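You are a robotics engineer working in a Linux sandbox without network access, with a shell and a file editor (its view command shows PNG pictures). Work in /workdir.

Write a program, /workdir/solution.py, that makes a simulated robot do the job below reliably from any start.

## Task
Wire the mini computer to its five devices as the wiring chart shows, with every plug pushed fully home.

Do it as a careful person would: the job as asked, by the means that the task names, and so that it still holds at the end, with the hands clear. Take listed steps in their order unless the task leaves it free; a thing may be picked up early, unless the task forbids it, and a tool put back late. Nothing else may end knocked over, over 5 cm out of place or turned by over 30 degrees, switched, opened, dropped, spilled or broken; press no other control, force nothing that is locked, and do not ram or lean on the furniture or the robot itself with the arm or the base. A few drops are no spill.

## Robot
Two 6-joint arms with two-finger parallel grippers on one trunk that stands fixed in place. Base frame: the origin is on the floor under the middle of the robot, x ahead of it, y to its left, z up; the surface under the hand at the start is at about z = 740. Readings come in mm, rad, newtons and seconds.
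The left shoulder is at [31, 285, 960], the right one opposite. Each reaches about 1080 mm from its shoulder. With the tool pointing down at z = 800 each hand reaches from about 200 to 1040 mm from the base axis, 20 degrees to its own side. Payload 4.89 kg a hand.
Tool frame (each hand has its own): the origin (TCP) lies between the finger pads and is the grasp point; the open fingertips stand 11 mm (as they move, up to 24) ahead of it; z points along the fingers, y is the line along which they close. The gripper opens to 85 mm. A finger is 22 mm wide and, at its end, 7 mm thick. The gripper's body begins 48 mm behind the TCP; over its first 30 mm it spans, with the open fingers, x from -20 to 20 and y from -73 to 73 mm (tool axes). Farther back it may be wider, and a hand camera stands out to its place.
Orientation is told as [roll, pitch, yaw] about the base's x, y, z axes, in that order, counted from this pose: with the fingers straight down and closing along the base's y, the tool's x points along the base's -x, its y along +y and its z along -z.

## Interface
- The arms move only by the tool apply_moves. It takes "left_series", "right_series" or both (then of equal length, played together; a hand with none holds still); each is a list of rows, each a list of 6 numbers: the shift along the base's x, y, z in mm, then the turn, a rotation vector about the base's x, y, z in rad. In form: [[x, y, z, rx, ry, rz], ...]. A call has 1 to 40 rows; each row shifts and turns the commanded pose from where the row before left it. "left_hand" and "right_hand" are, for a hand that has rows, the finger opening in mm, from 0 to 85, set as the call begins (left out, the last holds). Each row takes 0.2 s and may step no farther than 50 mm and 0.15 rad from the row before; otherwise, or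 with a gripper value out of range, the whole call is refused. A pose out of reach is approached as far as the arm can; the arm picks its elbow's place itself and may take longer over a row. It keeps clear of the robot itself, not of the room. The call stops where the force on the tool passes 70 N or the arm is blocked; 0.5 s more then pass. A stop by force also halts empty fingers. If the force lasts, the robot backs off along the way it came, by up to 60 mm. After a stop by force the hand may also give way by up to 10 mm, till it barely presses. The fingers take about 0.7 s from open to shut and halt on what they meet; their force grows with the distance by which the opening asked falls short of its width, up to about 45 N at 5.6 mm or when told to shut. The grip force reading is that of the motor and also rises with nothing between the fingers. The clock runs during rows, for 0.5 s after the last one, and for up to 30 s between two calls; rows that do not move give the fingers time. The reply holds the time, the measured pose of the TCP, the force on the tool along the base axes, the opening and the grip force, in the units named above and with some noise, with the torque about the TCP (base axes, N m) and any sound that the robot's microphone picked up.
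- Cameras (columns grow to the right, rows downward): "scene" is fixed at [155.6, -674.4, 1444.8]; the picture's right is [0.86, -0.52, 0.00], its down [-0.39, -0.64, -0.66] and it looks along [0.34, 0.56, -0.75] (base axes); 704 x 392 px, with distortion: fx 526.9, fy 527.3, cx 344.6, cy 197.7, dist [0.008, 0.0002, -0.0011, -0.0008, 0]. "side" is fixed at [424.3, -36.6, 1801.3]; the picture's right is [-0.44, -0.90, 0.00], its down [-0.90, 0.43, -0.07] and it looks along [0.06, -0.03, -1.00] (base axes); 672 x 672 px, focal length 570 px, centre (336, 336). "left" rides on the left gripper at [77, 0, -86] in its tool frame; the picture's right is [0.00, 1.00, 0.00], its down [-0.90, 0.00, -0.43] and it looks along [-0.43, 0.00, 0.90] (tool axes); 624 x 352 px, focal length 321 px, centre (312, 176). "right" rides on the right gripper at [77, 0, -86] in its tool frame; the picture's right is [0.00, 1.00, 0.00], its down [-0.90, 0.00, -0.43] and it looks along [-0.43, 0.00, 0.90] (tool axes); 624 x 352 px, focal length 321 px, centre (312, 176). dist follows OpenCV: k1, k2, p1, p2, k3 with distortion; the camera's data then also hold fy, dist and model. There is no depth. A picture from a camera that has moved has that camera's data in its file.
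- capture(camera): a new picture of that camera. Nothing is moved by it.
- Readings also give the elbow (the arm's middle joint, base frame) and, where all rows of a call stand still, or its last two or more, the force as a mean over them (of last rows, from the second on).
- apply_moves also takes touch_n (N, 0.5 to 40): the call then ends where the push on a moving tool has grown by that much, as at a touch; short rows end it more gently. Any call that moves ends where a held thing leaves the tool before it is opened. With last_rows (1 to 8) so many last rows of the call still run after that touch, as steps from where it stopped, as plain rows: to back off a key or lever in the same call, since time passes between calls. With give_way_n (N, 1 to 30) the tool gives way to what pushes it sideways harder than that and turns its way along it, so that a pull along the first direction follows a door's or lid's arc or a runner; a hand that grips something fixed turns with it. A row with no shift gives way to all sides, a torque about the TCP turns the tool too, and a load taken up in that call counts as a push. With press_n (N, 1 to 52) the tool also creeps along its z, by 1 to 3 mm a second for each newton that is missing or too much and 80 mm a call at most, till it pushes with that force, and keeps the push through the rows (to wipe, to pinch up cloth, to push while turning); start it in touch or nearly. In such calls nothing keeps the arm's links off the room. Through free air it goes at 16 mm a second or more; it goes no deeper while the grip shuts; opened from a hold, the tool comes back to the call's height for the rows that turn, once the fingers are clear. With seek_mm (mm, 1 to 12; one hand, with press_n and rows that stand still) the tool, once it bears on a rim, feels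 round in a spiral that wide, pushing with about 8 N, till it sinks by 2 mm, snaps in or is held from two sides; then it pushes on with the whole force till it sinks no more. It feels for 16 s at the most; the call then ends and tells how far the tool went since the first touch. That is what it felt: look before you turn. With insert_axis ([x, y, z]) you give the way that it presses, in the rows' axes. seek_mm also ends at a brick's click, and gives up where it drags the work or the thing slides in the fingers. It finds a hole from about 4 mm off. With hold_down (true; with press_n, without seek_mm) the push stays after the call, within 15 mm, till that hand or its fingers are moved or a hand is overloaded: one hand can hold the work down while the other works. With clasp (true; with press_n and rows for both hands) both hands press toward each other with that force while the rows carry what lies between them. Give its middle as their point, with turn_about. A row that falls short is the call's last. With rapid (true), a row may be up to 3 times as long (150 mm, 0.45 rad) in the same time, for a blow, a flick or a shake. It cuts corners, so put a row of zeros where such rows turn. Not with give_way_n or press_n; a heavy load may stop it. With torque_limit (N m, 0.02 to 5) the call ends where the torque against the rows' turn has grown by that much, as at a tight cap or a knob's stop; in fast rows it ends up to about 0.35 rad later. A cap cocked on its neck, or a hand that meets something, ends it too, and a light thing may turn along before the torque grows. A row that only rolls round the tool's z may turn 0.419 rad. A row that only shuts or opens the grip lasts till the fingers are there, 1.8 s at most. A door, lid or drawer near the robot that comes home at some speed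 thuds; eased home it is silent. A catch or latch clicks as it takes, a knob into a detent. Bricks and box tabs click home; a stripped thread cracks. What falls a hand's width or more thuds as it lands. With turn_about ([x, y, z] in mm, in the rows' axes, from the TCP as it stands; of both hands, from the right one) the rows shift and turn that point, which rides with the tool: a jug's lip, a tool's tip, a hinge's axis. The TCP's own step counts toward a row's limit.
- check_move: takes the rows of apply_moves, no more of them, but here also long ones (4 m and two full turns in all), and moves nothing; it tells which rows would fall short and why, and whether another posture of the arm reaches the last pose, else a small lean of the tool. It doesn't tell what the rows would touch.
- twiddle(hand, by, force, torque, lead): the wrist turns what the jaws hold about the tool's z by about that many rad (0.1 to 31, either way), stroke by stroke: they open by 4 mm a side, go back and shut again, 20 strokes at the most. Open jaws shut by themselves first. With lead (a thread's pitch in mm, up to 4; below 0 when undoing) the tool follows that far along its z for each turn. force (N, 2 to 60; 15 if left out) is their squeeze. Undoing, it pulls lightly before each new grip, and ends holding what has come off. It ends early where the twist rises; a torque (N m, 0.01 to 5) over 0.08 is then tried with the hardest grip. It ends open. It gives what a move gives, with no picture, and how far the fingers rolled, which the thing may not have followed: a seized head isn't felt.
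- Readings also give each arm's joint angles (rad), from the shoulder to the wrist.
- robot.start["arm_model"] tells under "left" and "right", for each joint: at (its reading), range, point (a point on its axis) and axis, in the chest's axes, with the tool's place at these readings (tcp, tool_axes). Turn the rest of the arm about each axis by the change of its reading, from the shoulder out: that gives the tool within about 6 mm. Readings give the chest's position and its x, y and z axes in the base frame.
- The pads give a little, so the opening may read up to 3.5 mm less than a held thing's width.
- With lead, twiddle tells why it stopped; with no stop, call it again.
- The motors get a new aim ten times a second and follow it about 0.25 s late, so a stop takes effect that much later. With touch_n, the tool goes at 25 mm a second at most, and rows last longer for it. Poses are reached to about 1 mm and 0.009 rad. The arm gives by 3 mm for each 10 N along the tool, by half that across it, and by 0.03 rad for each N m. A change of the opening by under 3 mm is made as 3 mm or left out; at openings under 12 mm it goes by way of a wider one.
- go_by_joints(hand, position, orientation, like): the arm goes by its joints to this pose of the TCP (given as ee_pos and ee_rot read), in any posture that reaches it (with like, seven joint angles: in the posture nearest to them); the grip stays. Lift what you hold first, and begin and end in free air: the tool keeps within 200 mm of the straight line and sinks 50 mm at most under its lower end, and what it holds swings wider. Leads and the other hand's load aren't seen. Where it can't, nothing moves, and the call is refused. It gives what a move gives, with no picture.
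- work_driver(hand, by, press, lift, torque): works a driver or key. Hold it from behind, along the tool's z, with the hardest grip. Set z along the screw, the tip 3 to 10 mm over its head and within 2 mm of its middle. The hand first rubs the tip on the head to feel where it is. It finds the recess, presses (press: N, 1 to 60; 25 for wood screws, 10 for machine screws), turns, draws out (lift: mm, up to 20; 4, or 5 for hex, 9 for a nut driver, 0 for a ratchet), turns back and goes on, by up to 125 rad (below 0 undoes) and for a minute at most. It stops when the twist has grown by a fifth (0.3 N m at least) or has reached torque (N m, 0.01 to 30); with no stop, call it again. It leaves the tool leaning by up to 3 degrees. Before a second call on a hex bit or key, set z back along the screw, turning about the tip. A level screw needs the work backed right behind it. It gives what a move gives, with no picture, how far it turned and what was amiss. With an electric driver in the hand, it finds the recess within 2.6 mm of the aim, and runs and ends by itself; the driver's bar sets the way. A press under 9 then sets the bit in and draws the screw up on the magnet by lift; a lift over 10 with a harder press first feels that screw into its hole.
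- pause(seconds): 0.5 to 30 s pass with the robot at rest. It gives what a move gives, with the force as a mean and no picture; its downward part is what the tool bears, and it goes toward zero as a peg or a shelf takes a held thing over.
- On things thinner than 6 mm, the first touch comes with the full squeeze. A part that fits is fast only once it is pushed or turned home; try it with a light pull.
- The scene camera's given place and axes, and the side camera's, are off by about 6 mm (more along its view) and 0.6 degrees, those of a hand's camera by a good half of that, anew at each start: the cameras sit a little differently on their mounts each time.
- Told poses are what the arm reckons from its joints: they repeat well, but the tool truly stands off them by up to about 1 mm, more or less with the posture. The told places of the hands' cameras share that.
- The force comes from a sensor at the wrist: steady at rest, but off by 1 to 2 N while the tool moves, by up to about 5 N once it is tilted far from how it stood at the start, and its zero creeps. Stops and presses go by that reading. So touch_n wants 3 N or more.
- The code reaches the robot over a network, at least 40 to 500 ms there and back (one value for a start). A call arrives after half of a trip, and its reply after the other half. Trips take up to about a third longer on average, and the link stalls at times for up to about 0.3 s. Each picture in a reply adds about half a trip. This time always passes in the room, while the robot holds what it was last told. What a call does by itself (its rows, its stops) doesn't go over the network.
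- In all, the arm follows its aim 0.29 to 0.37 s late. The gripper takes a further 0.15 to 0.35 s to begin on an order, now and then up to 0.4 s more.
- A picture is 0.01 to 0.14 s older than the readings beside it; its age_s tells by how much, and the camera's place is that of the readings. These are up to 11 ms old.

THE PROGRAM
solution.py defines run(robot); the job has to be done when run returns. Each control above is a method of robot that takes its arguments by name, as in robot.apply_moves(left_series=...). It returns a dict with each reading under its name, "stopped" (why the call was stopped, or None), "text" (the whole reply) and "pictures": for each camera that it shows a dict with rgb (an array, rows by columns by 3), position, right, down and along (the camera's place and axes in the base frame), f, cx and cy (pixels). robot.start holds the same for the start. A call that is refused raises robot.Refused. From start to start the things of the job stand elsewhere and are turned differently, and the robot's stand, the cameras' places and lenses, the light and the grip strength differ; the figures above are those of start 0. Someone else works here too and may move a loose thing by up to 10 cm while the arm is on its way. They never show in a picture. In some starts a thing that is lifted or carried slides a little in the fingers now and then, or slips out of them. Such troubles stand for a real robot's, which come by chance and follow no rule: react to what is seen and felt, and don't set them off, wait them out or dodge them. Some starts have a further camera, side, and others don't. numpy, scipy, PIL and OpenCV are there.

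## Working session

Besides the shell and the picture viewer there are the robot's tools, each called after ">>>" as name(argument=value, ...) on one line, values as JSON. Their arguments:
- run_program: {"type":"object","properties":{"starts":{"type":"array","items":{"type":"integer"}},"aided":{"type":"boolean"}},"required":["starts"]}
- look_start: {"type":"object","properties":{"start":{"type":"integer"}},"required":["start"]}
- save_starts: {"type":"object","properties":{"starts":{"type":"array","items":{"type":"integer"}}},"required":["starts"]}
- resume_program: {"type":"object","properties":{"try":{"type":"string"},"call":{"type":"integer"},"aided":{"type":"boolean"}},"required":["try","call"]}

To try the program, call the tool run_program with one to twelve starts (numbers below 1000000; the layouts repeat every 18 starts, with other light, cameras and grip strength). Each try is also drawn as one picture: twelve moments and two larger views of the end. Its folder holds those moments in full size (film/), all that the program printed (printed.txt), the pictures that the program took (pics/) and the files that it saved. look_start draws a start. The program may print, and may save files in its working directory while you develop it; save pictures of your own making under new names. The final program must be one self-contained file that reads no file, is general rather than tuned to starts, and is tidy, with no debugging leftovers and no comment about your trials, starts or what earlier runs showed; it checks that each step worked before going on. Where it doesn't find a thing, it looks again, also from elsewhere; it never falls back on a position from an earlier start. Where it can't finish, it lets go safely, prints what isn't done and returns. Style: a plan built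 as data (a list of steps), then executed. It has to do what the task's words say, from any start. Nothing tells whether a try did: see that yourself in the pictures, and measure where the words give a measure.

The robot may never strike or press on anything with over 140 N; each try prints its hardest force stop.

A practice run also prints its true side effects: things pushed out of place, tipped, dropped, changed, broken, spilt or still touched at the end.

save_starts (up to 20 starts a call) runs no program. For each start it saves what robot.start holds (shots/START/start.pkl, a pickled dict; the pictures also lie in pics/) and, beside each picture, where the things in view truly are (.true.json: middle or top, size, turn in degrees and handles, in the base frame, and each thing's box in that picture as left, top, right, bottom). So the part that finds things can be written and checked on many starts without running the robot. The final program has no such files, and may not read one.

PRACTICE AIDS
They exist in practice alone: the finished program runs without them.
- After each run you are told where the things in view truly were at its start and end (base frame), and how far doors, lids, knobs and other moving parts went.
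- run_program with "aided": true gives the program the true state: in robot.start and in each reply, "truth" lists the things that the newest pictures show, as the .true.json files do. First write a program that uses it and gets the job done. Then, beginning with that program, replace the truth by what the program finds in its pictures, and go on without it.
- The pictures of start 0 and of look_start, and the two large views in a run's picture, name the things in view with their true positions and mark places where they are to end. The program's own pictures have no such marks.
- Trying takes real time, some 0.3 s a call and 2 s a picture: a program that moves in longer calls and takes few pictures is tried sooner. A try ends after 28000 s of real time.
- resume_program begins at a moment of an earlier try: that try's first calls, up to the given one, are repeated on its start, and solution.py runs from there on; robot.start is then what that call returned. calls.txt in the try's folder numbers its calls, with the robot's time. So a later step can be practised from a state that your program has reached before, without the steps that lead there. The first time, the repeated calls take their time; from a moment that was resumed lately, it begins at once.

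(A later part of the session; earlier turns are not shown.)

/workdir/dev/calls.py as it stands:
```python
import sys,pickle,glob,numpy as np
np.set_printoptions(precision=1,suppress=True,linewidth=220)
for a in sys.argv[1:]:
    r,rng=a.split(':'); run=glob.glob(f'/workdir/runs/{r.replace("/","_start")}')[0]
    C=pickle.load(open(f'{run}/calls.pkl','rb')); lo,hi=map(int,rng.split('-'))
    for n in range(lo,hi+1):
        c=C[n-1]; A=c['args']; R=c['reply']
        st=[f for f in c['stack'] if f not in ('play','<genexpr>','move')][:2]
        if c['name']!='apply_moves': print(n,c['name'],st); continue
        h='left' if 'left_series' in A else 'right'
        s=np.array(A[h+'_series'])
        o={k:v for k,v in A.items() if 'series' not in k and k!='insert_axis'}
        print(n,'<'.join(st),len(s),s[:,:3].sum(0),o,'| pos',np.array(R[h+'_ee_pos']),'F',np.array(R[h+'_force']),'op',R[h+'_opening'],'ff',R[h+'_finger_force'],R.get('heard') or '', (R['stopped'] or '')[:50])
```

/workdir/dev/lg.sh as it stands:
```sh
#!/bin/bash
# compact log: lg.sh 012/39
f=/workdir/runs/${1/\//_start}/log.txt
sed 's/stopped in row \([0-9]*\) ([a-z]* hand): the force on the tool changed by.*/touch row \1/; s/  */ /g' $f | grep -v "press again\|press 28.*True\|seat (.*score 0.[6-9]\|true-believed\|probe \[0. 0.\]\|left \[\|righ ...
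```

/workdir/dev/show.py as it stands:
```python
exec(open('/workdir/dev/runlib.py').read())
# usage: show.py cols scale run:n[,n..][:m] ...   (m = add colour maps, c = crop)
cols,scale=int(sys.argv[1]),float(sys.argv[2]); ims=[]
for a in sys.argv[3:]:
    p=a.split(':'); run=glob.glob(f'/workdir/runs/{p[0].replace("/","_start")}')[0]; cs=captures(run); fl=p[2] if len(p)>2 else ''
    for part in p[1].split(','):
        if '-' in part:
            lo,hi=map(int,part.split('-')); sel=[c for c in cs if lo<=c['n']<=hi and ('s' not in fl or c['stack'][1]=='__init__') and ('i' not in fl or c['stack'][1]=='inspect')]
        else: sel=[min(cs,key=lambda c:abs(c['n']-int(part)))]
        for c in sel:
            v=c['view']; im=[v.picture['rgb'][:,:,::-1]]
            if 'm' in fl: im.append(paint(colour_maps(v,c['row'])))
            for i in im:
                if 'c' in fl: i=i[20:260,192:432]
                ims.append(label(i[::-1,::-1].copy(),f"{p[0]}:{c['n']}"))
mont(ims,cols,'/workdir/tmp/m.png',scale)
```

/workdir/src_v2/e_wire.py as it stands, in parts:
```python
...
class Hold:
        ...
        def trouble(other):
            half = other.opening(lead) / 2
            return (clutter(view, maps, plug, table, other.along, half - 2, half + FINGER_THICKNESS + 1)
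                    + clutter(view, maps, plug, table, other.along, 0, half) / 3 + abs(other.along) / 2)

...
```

>>> run_program(starts=[66,65,58,57,69,67,56,63,68,70,71,61], aided=true)

```text
start 66: the program ran to its end; ended at 764 s after 322 calls; force stops 0; side effects: none; picture: runs/015_start66/film.png
truly, at the start (base frame, mm): blue network lead middle [263.0, 188.0, 743.0]; blue network plug middle [380.0, 274.0, 746.0], turned -68.0 degrees; blue network plug middle [385.0, 184.0, 746.0], turned -64.0 degrees; black power lead middle [345.0, 163.0, 743.0]; black power plug middle [473.0, 227.0, 746.0], turned -80.0 degrees; black power plug middle [464.0, 146.0, 746.0], turned -77.0 degrees; white disk lead middle [357.0, 72.0, 743.0]; white disk plug middle [479.0, 89.0, 745.0], turned -102.0 degrees; white disk plug middle [481.0, 7.0, 745.0], turned -103.0 degrees; red screen lead middle [308.0, -22.0, 743.0]; red screen plug middle [437.0, -50.0, 746.0], turned -121.0 degrees; red screen plug middle [394.0, -122.0, 746.0], turned -121.0 degrees; green sound lead middle [336.0, -177.0, 742.0]; green sound plug middle [471.0, -181.0, 745.0], turned -110.0 degrees; green sound plug middle [442.0, -260.0, 745.0], turned -110.0 degrees; wiring chart middle [814.0, 40.0, 943.0], turned -90.0 degrees
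truly, at the end (base frame, mm): blue network lead middle [426.0, 196.0, 759.0]; blue network plug middle [542.0, 305.0, 774.0], turned -90.0 degrees; blue network plug middle [542.0, 80.0, 774.0], turned -90.0 degrees; black power lead middle [473.0, 96.0, 774.0]; black power plug middle [541.0, 210.0, 774.0], turned -89.0 degrees; black power plug middle [540.0, 119.0, 775.0], turned -88.0 degrees; white disk lead middle [429.0, -38.0, 756.0]; white disk plug middle [540.0, -39.0, 774.0], turned -91.0 degrees; white disk plug middle [540.0, -120.0, 774.0], turned -90.0 degrees; red screen lead middle [451.0, -120.0, 760.0]; red screen plug middle [540.0, 40.0, 774.0], turned -90.0 degrees; red screen plug middle [540.0, -290.0, 774.0], turned -91.0 degrees; green sound lead middle [427.0, -119.0, 757.0]; green sound plug middle [543.0, 0.0, 774.0], turned -89.0 degrees; green sound plug middle [543.0, -210.0, 774.0], turned -90.0 degrees
0 setbacks; 3 lays; 10 probes; [322] All ten plugs are home. [322] real 1084 sim 738.6 763.5

start 65: the program ran to its end; ended at 993 s after 431 calls; force stops 0; side effects: none; picture: runs/015_start65/film.png
truly, at the start (base frame, mm): blue network lead middle [322.0, 333.0, 743.0]; blue network plug middle [455.0, 346.0, 746.0], turned -103.0 degrees; blue network plug middle [437.0, 264.0, 746.0], turned -103.0 degrees; black power lead middle [329.0, 224.0, 743.0]; black power plug middle [461.0, 215.0, 746.0], turned -112.0 degrees; black power plug middle [429.0, 138.0, 746.0], turned -112.0 degrees; white disk lead middle [364.0, 26.0, 747.0]; white disk plug middle [489.0, 49.0, 745.0], turned -97.0 degrees; white disk plug middle [478.0, -34.0, 745.0], turned -97.0 degrees; red screen lead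 middle [280.0, -3.0, 742.0]; red screen plug middle [399.0, 55.0, 746.0], turned -83.0 degrees; red screen plug middle [409.0, -29.0, 746.0], turned -83.0 degrees; green sound lead middle [368.0, -278.0, 742.0]; green sound plug middle [502.0, -269.0, 745.0], turned -104.0 degrees; green sound plug middle [482.0, -350.0, 745.0], turned -104.0 degrees; wiring chart middle [814.0, 40.0, 943.0], turned -90.0 degrees
truly, at the end (base frame, mm): blue network lead middle [426.0, 191.0, 758.0]; blue network plug middle [542.0, 305.0, 774.0], turned -90.0 degrees; blue network plug middle [542.0, 80.0, 774.0], turned -90.0 degrees; black power lead middle [417.0, 160.0, 754.0]; black power plug middle [541.0, 210.0, 774.0], turned -90.0 degrees; black power plug middle [541.0, 120.0, 774.0], turned -90.0 degrees; white disk lead middle [436.0, -101.0, 758.0]; white disk plug middle [540.0, -120.0, 774.0], turned -90.0 degrees; white disk plug middle [540.0, -40.0, 774.0], turned -89.0 degrees; red screen lead middle [452.0, -126.0, 755.0]; red screen plug middle [540.0, 40.0, 774.0], turned -89.0 degrees; red screen plug middle [540.0, -290.0, 774.0], turned -89.0 degrees; green sound lead middle [424.0, -104.0, 756.0]; green sound plug middle [543.0, 0.0, 774.0], turned -90.0 degrees; green sound plug middle [543.0, -210.0, 774.0], turned -90.0 degrees
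6 setbacks; 4 lays; 10 probes; [431] All ten plugs are home. [431] real 1184 sim 967.9 992.6

start 58: the program ran to its end; ended at 1154 s after 432 calls; force stops 0; side effects: none; picture: runs/015_start58/film.png
truly, at the start (base frame, mm): blue network lead middle [354.0, 148.0, 743.0]; blue network plug middle [462.0, 228.0, 746.0], turned -72.0 degrees; blue network plug middle [488.0, 148.0, 746.0], turned -72.0 degrees; black power lead middle [266.0, -31.0, 742.0]; black power plug middle [391.0, 12.0, 746.0], turned -90.0 degrees; black power plug middle [392.0, -72.0, 746.0], turned -90.0 degrees; white disk lead middle [374.0, -31.0, 744.0]; white disk plug middle [494.0, 18.0, 745.0], turned -86.0 degrees; white disk plug middle [500.0, -66.0, 745.0], turned -86.0 degrees; red screen lead middle [378.0, -189.0, 743.0]; red screen plug middle [498.0, -138.0, 746.0], turned -86.0 degrees; red screen plug middle [503.0, -221.0, 746.0], turned -86.0 degrees; green sound lead middle [279.0, -301.0, 742.0]; green sound plug middle [393.0, -230.0, 745.0], turned -76.0 degrees; green sound plug middle [413.0, -311.0, 745.0], turned -76.0 degrees; wiring chart middle [813.0, -56.0, 943.0], turned -90.0 degrees
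truly, at the end (base frame, mm): blue network lead middle [426.0, 91.0, 757.0]; blue network plug middle [542.0, 205.0, 774.0], turned -90.0 degrees; blue network plug middle [542.0, -20.0, 774.0], turned -90.0 degrees; black power lead middle [418.0, 69.0, 752.0]; black power plug middle [541.0, 110.0, 774.0], turned -89.0 degrees; black power plug middle [540.0, 20.0, 773.0], turned -90.0 degrees; white disk lead middle [420.0, -172.0, 754.0]; white disk plug middle [540.0, -140.0, 774.0], turned -90.0 degrees; white disk plug middle [540.0, -220.0, 774.0], turned -90.0 degrees; red screen lead middle [450.0, -225.0, 755.0]; red screen plug middle [540.0, -60.0, 774.0], turned -89.0 degrees; red screen plug middle [540.0, -390.0, 774.0], turned -91.0 degrees; green sound lead middle [424.0, -203.0, 758.0]; green sound plug middle [543.0, -100.0, 774.0], turned -90.0 degrees; green sound plug middle [543.0, -310.0, 774.0], turned -90.0 degrees
4 setbacks; 5 lays; 10 probes; [432] All ten plugs are home. [432] real 1252 sim 1124.5 1153.5

start 57: the program ran to its end; ended at 738 s after 284 calls; force stops 0; side effects: none; picture: runs/015_start57/film.png
truly, at the start (base frame, mm): blue network lead middle [416.0, 197.0, 743.0]; blue network plug middle [514.0, 288.0, 746.0], turned -65.0 degrees; blue network plug middle [550.0, 212.0, 746.0], turned -65.0 degrees; black power lead middle [421.0, 46.0, 744.0]; black power plug middle [549.0, 67.0, 746.0], turned -101.0 degrees; black power plug middle [540.0, -18.0, 746.0], turned -101.0 degrees; white disk lead middle [472.0, -17.0, 742.0]; white disk plug middle [600.0, 14.0, 745.0], turned -95.0 degrees; white disk plug middle [593.0, -70.0, 745.0], turned -95.0 degrees; red screen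 lead middle [422.0, -122.0, 743.0]; red screen plug middle [554.0, -130.0, 746.0], turned -112.0 degrees; red screen plug middle [522.0, -208.0, 746.0], turned -112.0 degrees; green sound lead middle [417.0, -316.0, 742.0]; green sound plug middle [548.0, -284.0, 745.0], turned -94.0 degrees; green sound plug middle [542.0, -368.0, 745.0], turned -94.0 degrees; wiring chart middle [914.0, -10.0, 943.0], turned -90.0 degrees
truly, at the end (base frame, mm): blue network lead middle [526.0, 141.0, 758.0]; blue network plug middle [642.0, 255.0, 774.0], turned -90.0 degrees; blue network plug middle [642.0, 30.0, 774.0], turned -90.0 degrees; black power lead middle [517.0, 121.0, 754.0]; black power plug middle [641.0, 160.0, 774.0], turned -90.0 degrees; black power plug middle [641.0, 70.0, 774.0], turned -90.0 degrees; white disk lead middle [517.0, -128.0, 754.0]; white disk plug middle [640.0, -90.0, 774.0], turned -90.0 degrees; white disk plug middle [640.0, -170.0, 774.0], turned -90.0 degrees; red screen lead middle [549.0, -177.0, 759.0]; red screen plug middle [640.0, -10.0, 773.0], turned -89.0 degrees; red screen plug middle [640.0, -340.0, 774.0], turned -90.0 degrees; green sound lead middle [524.0, -153.0, 758.0]; green sound plug middle [643.0, -50.0, 774.0], turned -90.0 degrees; green sound plug middle [643.0, -260.0, 774.0], turned -90.0 degrees
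0 setbacks; 1 lays; 10 probes; [284] All ten plugs are home. [284] real 818 sim 710.5 738.3

start 69: the program ran to its end; ended at 770 s after 316 calls; force stops 0; side effects: none; picture: runs/015_start69/film.png
truly, at the start (base frame, mm): blue network lead middle [360.0, 292.0, 742.0]; blue network plug middle [488.0, 334.0, 746.0], turned -90.0 degrees; blue network plug middle [488.0, 250.0, 746.0], turned -90.0 degrees; black power lead middle [351.0, 131.0, 742.0]; black power plug middle [482.0, 189.0, 746.0], turned -83.0 degrees; black power plug middle [469.0, 78.0, 746.0], turned -92.0 degrees; white disk lead middle [481.0, 70.0, 742.0]; white disk plug middle [605.0, 107.0, 745.0], turned -93.0 degrees; white disk plug middle [607.0, 23.0, 745.0], turned -93.0 degrees; red screen lead middle [441.0, -105.0, 743.0]; red screen plug middle [549.0, -29.0, 746.0], turned -73.0 degrees; red screen plug middle [573.0, -110.0, 746.0], turned -73.0 degrees; green sound lead middle [429.0, -234.0, 742.0]; green sound plug middle [549.0, -172.0, 745.0], turned -81.0 degrees; green sound plug middle [562.0, -255.0, 745.0], turned -81.0 degrees; wiring chart middle [914.0, 90.0, 943.0], turned -90.0 degrees
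truly, at the end (base frame, mm): blue network lead middle [526.0, 241.0, 756.0]; blue network plug middle [642.0, 355.0, 774.0], turned -90.0 degrees; blue network plug middle [642.0, 130.0, 774.0], turned -90.0 degrees; black power lead middle [517.0, 215.0, 755.0]; black power plug middle [641.0, 260.0, 773.0], turned -90.0 degrees; black power plug middle [641.0, 170.0, 774.0], turned -90.0 degrees; white disk lead middle [517.0, -26.0, 754.0]; white disk plug middle [640.0, 10.0, 774.0], turned -90.0 degrees; white disk plug middle [640.0, -70.0, 774.0], turned -90.0 degrees; red screen lead middle [549.0, -77.0, 759.0]; red screen plug middle [640.0, 90.0, 773.0], turned -88.0 degrees; red screen plug middle [640.0, -240.0, 774.0], turned -90.0 degrees; green sound lead middle [524.0, -53.0, 758.0]; green sound plug middle [643.0, 50.0, 774.0], turned -90.0 degrees; green sound plug middle [643.0, -160.0, 774.0], turned -90.0 degrees
1 setbacks; 3 lays; 10 probes; [316] All ten plugs are home. [316] real 892 sim 743.0 769.9

start 67: the program ran to its end; ended at 796 s after 306 calls; force stops 0; side effects: none; picture: runs/015_start67/film.png
truly, at the start (base frame, mm): blue network lead middle [356.0, 366.0, 743.0]; blue network plug middle [490.0, 367.0, 746.0], turned -108.0 degrees; blue network plug middle [464.0, 287.0, 746.0], turned -108.0 degrees; black power lead middle [307.0, 56.0, 742.0]; black power plug middle [389.0, 160.0, 746.0], turned -57.0 degrees; black power plug middle [435.0, 89.0, 746.0], turned -57.0 degrees; white disk lead middle [365.0, 97.0, 746.0]; white disk plug middle [503.0, 115.0, 745.0], turned -113.0 degrees; white disk plug middle [470.0, 37.0, 745.0], turned -113.0 degrees; red screen lead middle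 [311.0, -101.0, 743.0]; red screen plug middle [412.0, -17.0, 746.0], turned -69.0 degrees; red screen plug middle [443.0, -95.0, 746.0], turned -69.0 degrees; green sound lead middle [262.0, -236.0, 742.0]; green sound plug middle [397.0, -235.0, 745.0], turned -107.0 degrees; green sound plug middle [371.0, -315.0, 745.0], turned -107.0 degrees; wiring chart middle [814.0, -10.0, 943.0], turned -90.0 degrees
truly, at the end (base frame, mm): blue network lead middle [426.0, 141.0, 758.0]; blue network plug middle [542.0, 255.0, 774.0], turned -90.0 degrees; blue network plug middle [542.0, 30.0, 774.0], turned -90.0 degrees; black power lead middle [417.0, 109.0, 754.0]; black power plug middle [541.0, 160.0, 774.0], turned -90.0 degrees; black power plug middle [541.0, 70.0, 774.0], turned -90.0 degrees; white disk lead middle [423.0, -159.0, 756.0]; white disk plug middle [540.0, -90.0, 774.0], turned -90.0 degrees; white disk plug middle [540.0, -170.0, 773.0], turned -90.0 degrees; red screen lead middle [451.0, -175.0, 756.0]; red screen plug middle [540.0, -10.0, 774.0], turned -90.0 degrees; red screen plug middle [541.0, -340.0, 774.0], turned -90.0 degrees; green sound lead middle [424.0, -154.0, 759.0]; green sound plug middle [543.0, -50.0, 774.0], turned -90.0 degrees; green sound plug middle [543.0, -260.0, 774.0], turned -90.0 degrees
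1 setbacks; 2 lays; 10 probes; [306] All ten plugs are home. [306] real 944 sim 769.5 796.2

start 56: the program ran to its end; ended at 737 s after 315 calls; force stops 0; side effects: none; picture: runs/015_start56/film.png
truly, at the start (base frame, mm): blue network lead middle [351.0, 425.0, 743.0]; blue network plug middle [482.0, 397.0, 746.0], turned -121.0 degrees; blue network plug middle [440.0, 325.0, 746.0], turned -121.0 degrees; black power lead middle [334.0, 169.0, 744.0]; black power plug middle [470.0, 177.0, 746.0], turned -105.0 degrees; black power plug middle [438.0, 91.0, 746.0], turned -103.0 degrees; white disk lead middle [348.0, 86.0, 742.0]; white disk plug middle [466.0, 138.0, 745.0], turned -92.0 degrees; white disk plug middle [479.0, 49.0, 745.0], turned -88.0 degrees; red screen lead middle [323.0, -46.0, 743.0]; red screen plug middle [453.0, -25.0, 746.0], turned -99.0 degrees; red screen plug middle [440.0, -108.0, 746.0], turned -99.0 degrees; green sound lead middle [376.0, -211.0, 742.0]; green sound plug middle [505.0, -175.0, 745.0], turned -92.0 degrees; green sound plug middle [502.0, -259.0, 745.0], turned -92.0 degrees; wiring chart middle [814.0, 90.0, 943.0], turned -90.0 degrees
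truly, at the end (base frame, mm): blue network lead middle [426.0, 241.0, 758.0]; blue network plug middle [542.0, 355.0, 774.0], turned -90.0 degrees; blue network plug middle [542.0, 130.0, 774.0], turned -90.0 degrees; black power lead middle [417.0, 219.0, 754.0]; black power plug middle [541.0, 260.0, 774.0], turned -90.0 degrees; black power plug middle [541.0, 170.0, 774.0], turned -90.0 degrees; white disk lead middle [421.0, -3.0, 755.0]; white disk plug middle [540.0, 10.0, 774.0], turned -90.0 degrees; white disk plug middle [540.0, -70.0, 773.0], turned -91.0 degrees; red screen lead middle [450.0, -69.0, 756.0]; red screen plug middle [540.0, 90.0, 774.0], turned -89.0 degrees; red screen plug middle [540.0, -239.0, 773.0], turned -93.0 degrees; green sound lead middle [431.0, -77.0, 757.0]; green sound plug middle [543.0, 50.0, 774.0], turned -89.0 degrees; green sound plug middle [543.0, -160.0, 774.0], turned -90.0 degrees
2 setbacks; 2 lays; 10 probes; [315] All ten plugs are home. [315] real 887 sim 711.9 736.9

start 63: the program ran to its end; ended at 686 s after 306 calls; force stops 0; side effects: none; picture: runs/015_start63/film.png
truly, at the start (base frame, mm): blue network lead middle [276.0, 210.0, 739.0]; blue network plug middle [409.0, 208.0, 746.0], turned -109.0 degrees; blue network plug middle [383.0, 129.0, 747.0], turned -110.0 degrees; black power lead middle [408.0, 143.0, 743.0]; black power plug middle [540.0, 160.0, 746.0], turned -101.0 degrees; black power plug middle [524.0, 78.0, 746.0], turned -101.0 degrees; white disk lead middle [426.0, -14.0, 742.0]; white disk plug middle [549.0, 35.0, 745.0], turned -87.0 degrees; white disk plug middle [554.0, -49.0, 745.0], turned -87.0 degrees; red screen lead middle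 [406.0, -68.0, 743.0]; red screen plug middle [522.0, -7.0, 746.0], turned -81.0 degrees; red screen plug middle [537.0, -90.0, 746.0], turned -80.0 degrees; green sound lead middle [430.0, -238.0, 742.0]; green sound plug middle [563.0, -260.0, 745.0], turned -118.0 degrees; green sound plug middle [524.0, -334.0, 745.0], turned -118.0 degrees; wiring chart middle [864.0, -10.0, 943.0], turned -90.0 degrees
truly, at the end (base frame, mm): blue network lead middle [476.0, 142.0, 758.0]; blue network plug middle [592.0, 255.0, 774.0], turned -90.0 degrees; blue network plug middle [592.0, 30.0, 774.0], turned -91.0 degrees; black power lead middle [468.0, 126.0, 754.0]; black power plug middle [591.0, 160.0, 774.0], turned -90.0 degrees; black power plug middle [591.0, 70.0, 773.0], turned -90.0 degrees; white disk lead middle [467.0, -126.0, 755.0]; white disk plug middle [590.0, -90.0, 774.0], turned -90.0 degrees; white disk plug middle [591.0, -170.0, 774.0], turned -90.0 degrees; red screen lead middle [500.0, -171.0, 760.0]; red screen plug middle [590.0, -10.0, 774.0], turned -89.0 degrees; red screen plug middle [591.0, -339.0, 774.0], turned -91.0 degrees; green sound lead middle [476.0, -163.0, 758.0]; green sound plug middle [593.0, -50.0, 774.0], turned -89.0 degrees; green sound plug middle [593.0, -260.0, 774.0], turned -90.0 degrees
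1 setbacks; 2 lays; 10 probes; [306] All ten plugs are home. [306] real 846 sim 663.0 685.6

start 68: the program ran to its end; ended at 710 s after 272 calls; force stops 0; side effects: none; picture: runs/015_start68/film.png
truly, at the start (base frame, mm): blue network lead middle [276.0, 279.0, 743.0]; blue network plug middle [393.0, 345.0, 746.0], turned -79.0 degrees; blue network plug middle [409.0, 261.0, 747.0], turned -78.0 degrees; black power lead middle [319.0, 228.0, 743.0]; black power plug middle [446.0, 190.0, 746.0], turned -125.0 degrees; black power plug middle [398.0, 122.0, 746.0], turned -125.0 degrees; white disk lead middle [384.0, -62.0, 742.0]; white disk plug middle [506.0, -12.0, 745.0], turned -86.0 degrees; white disk plug middle [512.0, -96.0, 745.0], turned -86.0 degrees; red screen lead middle [273.0, -46.0, 743.0]; red screen plug middle [385.0, 33.0, 746.0], turned -73.0 degrees; red screen plug middle [401.0, -54.0, 746.0], turned -70.0 degrees; green sound lead middle [369.0, -172.0, 742.0]; green sound plug middle [504.0, -163.0, 745.0], turned -104.0 degrees; green sound plug middle [483.0, -245.0, 745.0], turned -104.0 degrees; wiring chart middle [814.0, 40.0, 943.0], turned -90.0 degrees
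truly, at the end (base frame, mm): blue network lead middle [426.0, 190.0, 756.0]; blue network plug middle [542.0, 305.0, 774.0], turned -90.0 degrees; blue network plug middle [542.0, 80.0, 774.0], turned -90.0 degrees; black power lead middle [417.0, 167.0, 755.0]; black power plug middle [541.0, 210.0, 774.0], turned -91.0 degrees; black power plug middle [541.0, 120.0, 774.0], turned -90.0 degrees; white disk lead middle [418.0, -94.0, 754.0]; white disk plug middle [540.0, -40.0, 774.0], turned -90.0 degrees; white disk plug middle [540.0, -120.0, 774.0], turned -90.0 degrees; red screen lead middle [449.0, -125.0, 762.0]; red screen plug middle [540.0, 40.0, 774.0], turned -89.0 degrees; red screen plug middle [540.0, -290.0, 774.0], turned -91.0 degrees; green sound lead middle [424.0, -103.0, 756.0]; green sound plug middle [543.0, 0.0, 774.0], turned -90.0 degrees; green sound plug middle [543.0, -210.0, 773.0], turned -90.0 degrees
0 setbacks; 0 lays; 10 probes; [272] All ten plugs are home. [272] real 845 sim 680.7 709.4

start 70: the program ran to its end; ended at 736 s after 319 calls; force stops 0; side effects: none; picture: runs/015_start70/film.png
truly, at the start (base frame, mm): blue network lead middle [277.0, 329.0, 743.0]; blue network plug middle [406.0, 292.0, 746.0], turned -124.0 degrees; blue network plug middle [358.0, 222.0, 747.0], turned -124.0 degrees; black power lead middle [368.0, 195.0, 743.0]; black power plug middle [495.0, 156.0, 746.0], turned -126.0 degrees; black power plug middle [445.0, 87.0, 746.0], turned -126.0 degrees; white disk lead middle [366.0, 21.0, 742.0]; white disk plug middle [497.0, 39.0, 745.0], turned -101.0 degrees; white disk plug middle [482.0, -44.0, 745.0], turned -101.0 degrees; red screen lead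 middle [282.0, -163.0, 742.0]; red screen plug middle [392.0, -89.0, 746.0], turned -74.0 degrees; red screen plug middle [414.0, -170.0, 746.0], turned -74.0 degrees; green sound lead middle [274.0, -333.0, 742.0]; green sound plug middle [389.0, -263.0, 745.0], turned -77.0 degrees; green sound plug middle [408.0, -344.0, 745.0], turned -77.0 degrees; wiring chart middle [814.0, -10.0, 943.0], turned -90.0 degrees
truly, at the end (base frame, mm): blue network lead middle [426.0, 141.0, 758.0]; blue network plug middle [542.0, 255.0, 774.0], turned -90.0 degrees; blue network plug middle [542.0, 30.0, 774.0], turned -90.0 degrees; black power lead middle [417.0, 124.0, 753.0]; black power plug middle [540.0, 160.0, 773.0], turned -91.0 degrees; black power plug middle [541.0, 70.0, 774.0], turned -91.0 degrees; white disk lead middle [418.0, -142.0, 755.0]; white disk plug middle [540.0, -90.0, 774.0], turned -90.0 degrees; white disk plug middle [541.0, -170.0, 774.0], turned -90.0 degrees; red screen lead middle [451.0, -175.0, 756.0]; red screen plug middle [540.0, -10.0, 774.0], turned -90.0 degrees; red screen plug middle [541.0, -339.0, 774.0], turned -91.0 degrees; green sound lead middle [424.0, -153.0, 758.0]; green sound plug middle [543.0, -50.0, 774.0], turned -90.0 degrees; green sound plug middle [543.0, -260.0, 774.0], turned -90.0 degrees
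1 setbacks; 3 lays; 10 probes; [319] All ten plugs are home. [319] real 848 sim 712.4 736.1

start 71: the program ran to its end; ended at 883 s after 376 calls; force stops 0; side effects: none; picture: runs/015_start71/film.png
truly, at the start (base frame, mm): blue network lead middle [332.0, 370.0, 743.0]; blue network plug middle [465.0, 389.0, 746.0], turned -100.0 degrees; blue network plug middle [450.0, 306.0, 746.0], turned -100.0 degrees; black power lead middle [335.0, 140.0, 743.0]; black power plug middle [411.0, 247.0, 746.0], turned -54.0 degrees; black power plug middle [461.0, 181.0, 746.0], turned -55.0 degrees; white disk lead middle [315.0, 64.0, 744.0]; white disk plug middle [447.0, 80.0, 745.0], turned -101.0 degrees; white disk plug middle [429.0, 5.0, 745.0], turned -97.0 degrees; red screen lead middle [380.0, -115.0, 743.0]; red screen plug middle [497.0, -52.0, 746.0], turned -80.0 degrees; red screen plug middle [511.0, -134.0, 746.0], turned -80.0 degrees; green sound lead middle [343.0, -271.0, 742.0]; green sound plug middle [473.0, -235.0, 745.0], turned -93.0 degrees; green sound plug middle [469.0, -319.0, 745.0], turned -93.0 degrees; wiring chart middle [814.0, 40.0, 943.0], turned -90.0 degrees
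truly, at the end (base frame, mm): blue network lead middle [426.0, 191.0, 758.0]; blue network plug middle [542.0, 305.0, 774.0], turned -90.0 degrees; blue network plug middle [542.0, 80.0, 774.0], turned -90.0 degrees; black power lead middle [417.0, 163.0, 754.0]; black power plug middle [541.0, 210.0, 774.0], turned -90.0 degrees; black power plug middle [541.0, 120.0, 774.0], turned -90.0 degrees; white disk lead middle [417.0, -85.0, 755.0]; white disk plug middle [540.0, -40.0, 774.0], turned -90.0 degrees; white disk plug middle [540.0, -120.0, 774.0], turned -90.0 degrees; red screen lead middle [451.0, -124.0, 754.0]; red screen plug middle [540.0, 40.0, 774.0], turned -89.0 degrees; red screen plug middle [540.0, -289.0, 774.0], turned -92.0 degrees; green sound lead middle [424.0, -103.0, 758.0]; green sound plug middle [543.0, 0.0, 774.0], turned -90.0 degrees; green sound plug middle [543.0, -210.0, 774.0], turned -90.0 degrees
3 setbacks; 3 lays; 11 probes; [376] All ten plugs are home. [376] real 973 sim 859.0 883.2

start 61: the program ran to its end; ended at 863 s after 333 calls; force stops 0; side effects: none; picture: runs/015_start61/film.png
truly, at the start (base frame, mm): blue network lead middle [347.0, 158.0, 743.0]; blue network plug middle [458.0, 233.0, 746.0], turned -74.0 degrees; blue network plug middle [480.0, 152.0, 746.0], turned -74.0 degrees; black power lead middle [430.0, 128.0, 746.0]; black power plug middle [559.0, 123.0, 746.0], turned -111.0 degrees; black power plug middle [529.0, 44.0, 746.0], turned -111.0 degrees; white disk lead middle [361.0, -92.0, 742.0]; white disk plug middle [487.0, -51.0, 745.0], turned -91.0 degrees; white disk plug middle [486.0, -135.0, 745.0], turned -91.0 degrees; red screen lead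 middle [359.0, -237.0, 743.0]; red screen plug middle [474.0, -177.0, 746.0], turned -79.0 degrees; red screen plug middle [490.0, -249.0, 746.0], turned -80.0 degrees; green sound lead middle [360.0, -271.0, 744.0]; green sound plug middle [494.0, -307.0, 745.0], turned -111.0 degrees; green sound plug middle [439.0, -373.0, 745.0], turned -128.0 degrees; wiring chart middle [864.0, -60.0, 943.0], turned -90.0 degrees
truly, at the end (base frame, mm): blue network lead middle [476.0, 93.0, 757.0]; blue network plug middle [592.0, 205.0, 774.0], turned -90.0 degrees; blue network plug middle [592.0, -20.0, 774.0], turned -90.0 degrees; black power lead middle [474.0, 82.0, 760.0]; black power plug middle [591.0, 110.0, 774.0], turned -90.0 degrees; black power plug middle [591.0, 20.0, 774.0], turned -90.0 degrees; white disk lead middle [468.0, -190.0, 754.0]; white disk plug middle [590.0, -140.0, 774.0], turned -90.0 degrees; white disk plug middle [590.0, -220.0, 773.0], turned -90.0 degrees; red screen lead middle [501.0, -225.0, 756.0]; red screen plug middle [590.0, -60.0, 774.0], turned -89.0 degrees; red screen plug middle [590.0, -389.0, 774.0], turned -91.0 degrees; green sound lead middle [474.0, -203.0, 757.0]; green sound plug middle [593.0, -100.0, 774.0], turned -90.0 degrees; green sound plug middle [593.0, -310.0, 774.0], turned -90.0 degrees
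1 setbacks; 3 lays; 10 probes; [333] All ten plugs are home. [333] real 949 sim 835.9 863.1
```

```bash
cd /workdir && cp -r src src_v4 && cat > dev/trouble.sh <<'E'
#!/bin/bash
# attempts that were not a plain success: trouble.sh 015/65 ...
for s in "$@"; do echo == $s; /workdir/dev/lg.sh $s | grep -v "opening\|survey\|pick<handle_plug touch\|pick<draw_out touch" | awk '/inspect/{if(buf ~ /lead:|stop|lay|draw|press|probe|heard|seat /) printf "%s\n", buf; buf=""} {sub(/tilt 15.0 turn 0.0|tilt 0.0/,""); buf=buf " " $0} END{if(buf ~ /lead:|stop|lay|draw|press|probe|heard|seat /) print buf}' | sed 's/\[[0-9]*\] \(grip\|short\|seated\|lay\|draw\|press\|[a-z]* lead\)/\1/g; s/something is in the fingers. way/BLOCKED/; s/ 74[56]\.[0-9]\]/]/g; s/lay ready/lay/; s/inspect //; s/  */ /g' | cut -c1-260; done
E
chmod +x dev/trouble.sh; dev/trouble.sh 015/65 015/58 015/71 015/66 015/61 015/56
```

```text
== 015/65
 [93] <red [410.5 -28.2] 6deg 0.59> clutter [88, 91] red lead: its cord can't be taken
 [150] <white [488. 9.] 52deg 0.93> clutter [86, 38, 37, 60, 92, 78, 41] white lead: its cord can't be taken
 [165] <white [487.5 8.9] 52deg 0.94> clutter [88, 39, 37, 60] grip 1 turn 0.0 short 9.68 white lead: BLOCKED
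 [182] <white [487.9 9.2] 52deg 0.95> clutter [59, 21, 20, 40] grip 2 turn -3.0 short 2.58 white lead: BLOCKED
 [199] <white [488.4 9.4] 51deg 0.93> clutter [71, 26, 24, 44, 70] grip 0 short 2.17 [204] stop: carry<insert stopped in row 8 (right hand): the held thing left the tool; the commanded pose is now the measured one white lead: the plug slipped out of the finger
 [218] <white [506. 2.6] 48deg 0.93> clutter [0, 0, 0, 0, 4, 24, 61] grip 3 turn -6.0 short 0.48 lay <white [494.9 -44.1] 19deg 1.00> lift 6
 [265] <white [ 560.1 -256.7] -8deg 0.95> clutter [16, 0, 0, 5, 43, 88, 97] grip 1 tilt 25.0 turn 0.0 short 0.32 lay <white [ 494.7 -212.1] -3deg 1.00> lift 6
 [298] <green [ 501. -269.2] -16deg 0.89> clutter [14, 70, 65, 33, 2, 0, 0] grip 0 short 8.87 green lead: BLOCKED
 [307] <green [ 502.6 -270.8] -15deg 0.89> clutter [7, 77, 63, 25, 0, 0, 0] grip 4 turn 0.0 short 0.08 lay <green [ 430.6 -293.] -6deg 1.00> lift 6
 [360] <blue [436.5 264.7] -13deg 0.95> clutter [34, 9, 0, 0, 0, 0, 0] grip 2 turn 0.0 short -0.7 lay <blue [414.7 268.6] -5deg 1.00> lift 6
== 015/58
 [55] <black [392.3 12.6] 2deg 0.94> clutter [0, 19, 22, 24, 35, 60, 58] grip 0 short 2.71 black lead: BLOCKED
 [64] <black [392.4 13.] 2deg 0.92> clutter [4, 23, 23, 24, 33, 60, 59] grip 0 short 2.31 black lead: BLOCKED
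 [73] <black [392.8 13.] 2deg 0.93> clutter [4, 20, 22, 24, 35, 60, 56] grip 1 turn 0.0 short 3.12 black lead: BLOCKED
 [82] <black [392.8 13.3] 3deg 0.88> clutter [17, 22, 3, 10, 21, 54, 70] grip 2 turn 0.0 short 0.02 lay <black [367.1 -11.] 1deg 1.00> lift 6
 [183] <white [492.5 -65.3] -34deg 0.70> clutter [130, 6, 0, 0, 0, 0, 0] grip 1 turn 0.0 short 0.8 lay <white [454.5 -31.9] -14deg 1.00> lift 6
 [232] <white [528.4 28.7] -20deg 0.72> clutter [23, 1, 0, 0, 0, 0, 33] grip 1 turn 0.0 short 0.4 lay <white [494.6 48.] -8deg 1.00> lift 6
 [245] <white [494.4 79.5] 20deg 0.92> clutter [0, 13, 19, 45, 66, 75, 65] grip 0 short 9.68 white lead: BLOCKED
 [254] <white [489.2 91.7] 27deg 0.87> clutter [29, 59, 43, 62, 77, 75, 55] draw [368. -62.9 739.8] [ 11. -69.1 -0. ] cost 46.0 short 0.1
 [289] <green [ 390. -230.5] 13deg 0.88> clutter [62, 5, 0, 0, 0, 0, 0] grip 1 turn 0.0 short 1.6 lay <green [ 374.2 -248.8] 5deg 1.00> lift 6
 [326] <green [ 418.1 -314.1] -46deg 0.96> clutter [53, 0, 0, 0, 0, 0, 0] grip 1 turn 0.0 short -0.2 lay <green [ 478.2 -281.] -19deg 1.00> lift 50
== 015/71
 [92] <red [ 512.1 -134.4] 10deg 0.95> clutter [0, 0, 0, 0, 0, 0, 0] grip 0 short 0.99 press 28 527.2 False press 40 530.1 False [117] setback: not home (red, 'screen')
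 [127] <red [498. -52.9] 28deg 0.96> clutter [0, 0, 0, 0, 0, 0, 0] grip 1 turn 0.0 short 0.71 lay <red [478.8 -65.] 11deg 1.00> lift 6
 [172] <red [ 542.8 -288.4] -8deg 0.94> clutter [5, 0, 0, 0, 0, 0, 1] grip 1 tilt 10.0 turn 0.0 short -0.23 red lead: the fingers caught nothing
 [182] <red [ 489.1 -270.7] -62deg 0.96> clutter [0, 57, 107, 116, 30, 0, 0] grip 0 tilt 25.0 turn 0.0 short 0.15 lay <red [ 454.6 -281.] -27deg 1.00> lift 6
 [255] <green [ 471. -233.1] -3deg 0.84> clutter [20, 65, 13, 0, 0, 0, 0] grip 0 short 2.29 green lead: BLOCKED
 [264] <green [ 473. -224.9] 0deg 0.88> clutter [0, 78, 49, 1, 0, 0, 0] grip 3 turn 0.0 short 0.71 lay <green [ 406.6 -252.9] -0deg 1.00> lift 6
== 015/66
 [132] <white [483.3 6.2] -12deg 0.85> clutter [58, 65, 0, 0, 0, 0, 0] grip 2 turn 0.0 short 0.56 lay <white [430.5 43.9] -5deg 1.00> lift 6
 [173] <white [479.1 125.2] 17deg 0.82> clutter [21, 41] grip 0 short 0.74 [178] stop: carry<insert touch row 20 lay <white [454.4 147.9] 7deg 1.00> lift 50 [181] stop: lay_ready<handle_plug touch row 2
 [187] <white [455.3 152.7] 38deg 0.93> clutter [40, 29, 42, 54, 61, 58, 38] grip 0 short 1.94 press 28 530.4 False press 40 535.1 True seated (white, 'computer')
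 [268] <blue [512.7 87.6] -14deg 0.85> clutter [55, 0, 0, 0, 0, 34, 36] grip 1 turn 0.0 short -0.2 lay <blue [479. 76.5] -5deg 1.00> lift 6
 [281] <blue [472.4 67.9] -38deg 0.94> clutter [0, 0, 0, 0, 0, 37, 39] grip 0 short 0.79 press 28 532.2 False press 40 535.2 True [296] stop: let_go<handle_plug touch row 9 seated (blue, 'computer') [322] All ten plugs are home. [322] real 1084 sim 738.6 763.5
== 015/61
 [131] <white [ 486.7 -134.9] 0deg 0.74> clutter [52, 0, 0, 0, 0, 0, 0] grip 1 turn 0.0 short 0.82 lay <white [ 449.2 -119.4] -0deg 1.00> lift 6
 [184] <green [ 497.9 -301.5] -50deg 0.97> clutter [36, 46, 46, 35, 44, 36, 38] grip 0 short 2.81 green lead: BLOCKED
 [193] <green [ 497.9 -301.6] -49deg 0.96> clutter [28, 42, 46, 45, 42, 30, 31] draw [ 360.9 -187.8 740. ] [-66.4 22.2 -0. ] cost 34.0 short -0.88
 [208] <green [ 461.5 -234.7] -22deg 0.96> clutter [62, 56, 32, 6, 0, 7, 7] grip 4 turn 0.0 short 0.12 lay <green [ 409.1 -264.5] -9deg 1.00> lift 6 [214] stop: carry<lay_ready touch row 3
 [221] <green [ 457.5 -235.1] -22deg 0.95> clutter [78, 20, 2, 0, 0, 9, 9] grip 2 turn 0.0 short 2.12 lay <green [ 409.1 -256.5] -9deg 1.00> lift 6
== 015/56
 [132] <white [480.9 48.6 744.7] 3deg 0.82> clutter [30, 85, 30, 0, 0, 0, 0] grip 0 short 9.78 white lead: BLOCKED
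 [141] <white [483.6 45.5 744.7] 4deg 0.83> clutter [9, 96, 57, 1, 0, 0, 0] grip 3 turn 0.0 short 0.09 lay <white [422.3 77.9 744.7] 2deg 1.00> lift 6
 [214] <green [ 507.5 -263.1 744.7] -36deg 0.94> clutter [0, 0, 0, 0, 0, 0, 0] grip 0 short 22.08 green lead: BLOCKED
 [223] <green [ 507.5 -263.4 744.7] -38deg 0.94> clutter [0, 0, 0, 0, 0, 0, 0] grip 1 turn 0.0 short 0.69 lay <green [ 461.6 -275.1 744.7] -15deg 1.00> lift 6
```

```bash
cd /workdir && dev/lg.sh 015/71 | sed -n '/^\[92\]/,/^\[200\]/p'; python3 dev/calls.py 015/71:96-117 | cut -c1-190; grep "true-bel" runs/015_start71/log.txt | head -4; python3 dev/show.py 3 1 015/71:90,98,107,117,125,172 015/65:93,97,150
```

```text
[92] inspect <red [ 512.1 -134.4 745.9] 10deg 0.95> clutter [0, 0, 0, 0, 0, 0, 0]
[93] grip 0 tilt 15.0 turn 0.0
[95] short 0.99
[96] opening 20.7
[102] press 28 527.2 False
[103] press 40 530.1 False
[117] setback: not home (red, 'screen')
[119] survey [<red [498.5 -53.4 745.9] 27deg 0.93>]
[121] survey []
[123] survey []
[125] survey [<red [ 543.6 -284.3 745.9] -6deg 0.94>, <red [498.5 -53. 745.9] 29deg 0.91>]
[127] inspect <red [498. -52.9 745.9] 28deg 0.96> clutter [0, 0, 0, 0, 0, 0, 0]
[128] grip 1 tilt 0.0 turn 0.0
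[130] short 0.71
[131] opening 8.1
[132] lay ready <red [478.8 -65. 745.9] 11deg 1.00> lift 6
[138] survey [<red [480.5 -63.2 745.9] 27deg 0.93>]
[140] survey []
[142] survey []
[144] survey [<red [ 543.9 -284.4 745.9] -6deg 0.95>, <red [480.9 -63.2 745.9] 29deg 0.90>]
[146] inspect <red [480.4 -62.9 745.9] 27deg 0.95> clutter [0, 0, 0, 0, 0, 0, 0]
[147] grip 0 tilt 15.0 turn 0.0
[149] short -0.31
[150] opening 20.7
[162] seated (red, 'computer')
[164] survey []
[166] survey []
[168] survey []
[170] survey [<red [ 543.3 -283.9 745.9] -6deg 0.94>]
[172] inspect <red [ 542.8 -288.4 745.9] -8deg 0.94> clutter [5, 0, 0, 0, 0, 0, 1]
[173] grip 1 tilt 10.0 turn 0.0
[175] short -0.23
[176] opening 0.0
[176] red lead: the fingers caught nothing
[180] survey [<red [ 489.4 -271.3 745.9] -62deg 0.91>]
[182] inspect <red [ 489.1 -270.7 745.9] -62deg 0.96> clutter [0, 57, 107, 116, 30, 0, 0]
[183] grip 0 tilt 25.0 turn 0.0
[185] short 0.15
[186] opening 21.1
[187] lay ready <red [ 454.6 -281. 745.9] -27deg 1.00> lift 6
[193] survey [<red [ 452.3 -280.9 745.9] -58deg 0.91>]
[195] inspect <red [ 452.6 -280.8 745.9] -56deg 0.96> clutter [0, 6, 2, 30, 47, 23, 0]
[196] grip 0 tilt 15.0 turn 0.0
[198] short 0.69
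[199] opening 20.7
[211] seated (red, 'screen')
[213] survey [<white [454.1 74.8 745.4] -8deg 0.83>, <white [430.5 5.1 745.4] -6deg 0.79>]
[215] inspect <white [430.2 4.6 745.4] -6deg 0.87> clutter [0, 0, 0, 0, 0, 0, 0]
[216] grip 0 tilt 15.0 turn 0.0
[218] short 0.49
[219] opening 16.6
[231] seated (white, 'disk')
[233] survey [<white [460. 75.8 745.4] 33deg 0.84>]
[235] inspect <white [459.6 75.3 745.4] 32deg 0.88> clutter [0, 2, 0, 0, 0, 0, 0]
[236] grip 0 tilt 15.0 turn 0.0
[238] short 0.09
[239] opening 16.6
[251] seated (white, 'computer')
[253] survey [<green [ 467.1 -318.8 745.4] -4deg 0.93>, <green [ 470.6 -233.2 745.4] -3deg 0.81>]
[255] inspect <green [ 471. -233.1 745.4] -3deg 0.84> clutter [20, 65, 13, 0, 0, 0, 0]
[256] grip 0 tilt 15.0 turn 0.0
[258] stop: pick<handle_plug touch row 14
[258] short 2.29
[258] green lead: something is in the fingers' way
[262] survey [<green [ 467.2 -318.6 745.4] -4deg 0.93>, <green [ 472.9 -224.9 745.4] 0deg 0.84>]
[264] inspect <green [ 473. -224.9 745.4] 0deg 0.88> clutter [0, 78, 49, 1, 0, 0, 0]
[265] grip 3 tilt 0.0 turn 0.0
[267] short 0.71
[268] opening 3.3
[269] lay ready <green [ 406.6 -252.9 745.4] -0deg 1.00> lift 6
[275] survey [<green [ 467.3 -318.7 745.4] -3deg 0.93>, <green [ 406.3 -251.7 745.4] -2deg 0.93>]
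[277] inspect <green [ 406.5 -251.6 745.4] -2deg 0.94> clutter [0, 0, 0, 0, 0, 0, 0]
[278] grip 0 tilt 15.0 turn 0.0
[280] short 0.89
[281] opening 10.7
[293] seated (green, 'computer')
[295] survey [<green [ 462.6 -308.8 745.4] -60deg 0.94>]
[297] inspect <green [ 462.7 -308.6 745.4] -58deg 0.96> clutter [10, 0, 0, 0, 0, 0, 0]
[298] grip 0 tilt 15.0 turn 0.0
[300] short 0.39
[301] opening 10.7
[313] seated (green, 'speaker')
[316] survey [<blue [448.8 307.4 745.6] -9deg 0.89>, <blue [463.3 390. 745.6] -9deg 0.86>]
[318] inspect <blue [449.6 306.9 745.6] -10deg 0.95> clutter [0, 22, 6, 0, 0, 0, 0]
[319] grip 0 tilt 15.0 turn 0.0
[321] short -0.77
[322] opening 14.8
[334] seated (blue, 'computer')
[336] survey [<blue [466. 383.9 745.6] 53deg 0.88>]
[338] inspect <blue [466.7 383.5 745.6] 53deg 0.93> clutter [0, 0, 0, 0, 0, 0, 0]
[339] grip 0 tilt 15.0 turn 0.0
[341] short 0.53
[342] opening 14.8
[354] seated (blue, 'router')
[376] All ten plugs are home.
[376] real 973 sim 859.0 883.2
96 grip<pick 4 [0. 0. 0.] {'right_hand': 0.0} | pos [ 504.2 -135.5  768.1] F [-0.3  0.3  1. ] op 20.7 ff 43.9  
97 carry<insert 25 [   4.7 -154.7   27.8] {'touch_n': 8} | pos [ 509.2 -291.4  795.7] F [-0.5  0.4  0.8] op 20.7 ff 43.6  
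98 capture ['look', 'spy_look']
99 insert<insert 2 [7.7 1.2 0.2] {} | pos [ 516.5 -289.9  795.8] F [-1.1  0.6  0.5] op 20.7 ff 43.5  
100 insert<insert 14 [19.4 -0.3  0.1] {'touch_n': 4} | pos [ 523.8 -290.2  796.2] F [-1.3  0.4  1.8] op 20.7 ff 43.8  stopped in row 8 (right hand): the force on the to
101 press<insert 7 [0. 0. 0.] {'press_n': 14} | pos [ 526.8 -290.   796.7] F [-12.9  -1.1   3.5] op 20.7 ff 44.0  
102 press<press_home 7 [0. 0. 0.] {'press_n': 28} | pos [ 527.2 -290.2  797.2] F [-12.3   0.5  -7.1] op 20.7 ff 44.0  
103 press<press_home 7 [0. 0. 0.] {'press_n': 40} | pos [ 530.1 -290.2  797. ] F [-39.   -0.6  10.8] op 20.7 ff 43.2  
104 press<press_home 7 [0. 0. 0.] {'press_n': 1} | pos [ 529.3 -290.   796.1] F [-0.6  2.  -0.2] op 20.7 ff 43.9  
105 grip<let_go 4 [0. 0. 0.] {'right_hand': 29.7} | pos [ 529.3 -290.   796.1] F [-0.7  0.7  0.9] op 29.6 ff 0.0  
106 let_go<handle_plug 10 [-25.    0.  163.8] {'touch_n': 5} | pos [ 505.  -290.2  960.1] F [-0.5  0.9  0.9] op 29.6 ff 0.1  
107 travel<__init__ 6 [ 27.   -0.  -70.3] {'right_hand': 85.0} | pos [ 531.7 -290.1  889.6] F [1.  0.1 1.6] op 84.7 ff 0.0  
108 capture ['look', '__init__']
109 travel<push_home 6 [ -4.1  -0.1 -51.5] {'right_hand': 28.0} | pos [ 528.1 -290.2  838.4] F [-0.6  0.7  0.9] op 28.5 ff 0.1  
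110 push_home<confirm 18 [-24.5  -0.  -45.3] {'touch_n': 8} | pos [ 503.8 -290.2  792.8] F [-0.1  0.1  0.7] op 28.5 ff 0.1  
111 grip<push_home 4 [0. 0. 0.] {'right_hand': 0.0} | pos [ 503.8 -290.3  792.8] F [-0.5  0.3  0.5] op 0.0 ff 31.3  
112 grip<let_go 4 [0. 0. 0.] {'right_hand': 17.0} | pos [ 503.8 -290.3  792.8] F [-0.6  0.1  0.4] op 16.6 ff 0.2  
113 let_go<push_home 10 [-25.    0.  167.1] {'touch_n': 5} | pos [ 479.  -290.6  959.9] F [-1.   0.4  0.7] op 16.6 ff 0.1  
114 travel<__init__ 6 [ 53.    0.4 -70.1] {'right_hand': 85.0} | pos [ 532.  -289.5  889.9] F [ 0.9 -0.5  0.7] op 85.1 ff 0.0  
115 capture ['look', '__init__']
116 travel<__init__ 4 [ 0.1 39.3 -0.1] {'right_hand': 85.0} | pos [ 532.6 -250.9  890. ] F [ 1.2 -0.5 -0.3] op 85.1 ff 0.0  
117 capture ['look', '__init__']
[57]       true-believed [-1.2 -0.   0.9] yaw 0.0 tilt 90 open 11.8
[77]       true-believed [-1.  -0.2  0.2] yaw 0.0 tilt 90 open 11.8
[98]       true-believed [-0.   0.4 -3.5] yaw 0.0 tilt 97 open 20.7
[152]       true-believed [ 0.1 -0.3 -0.3] yaw 0.0 tilt 91 open 21.1
```

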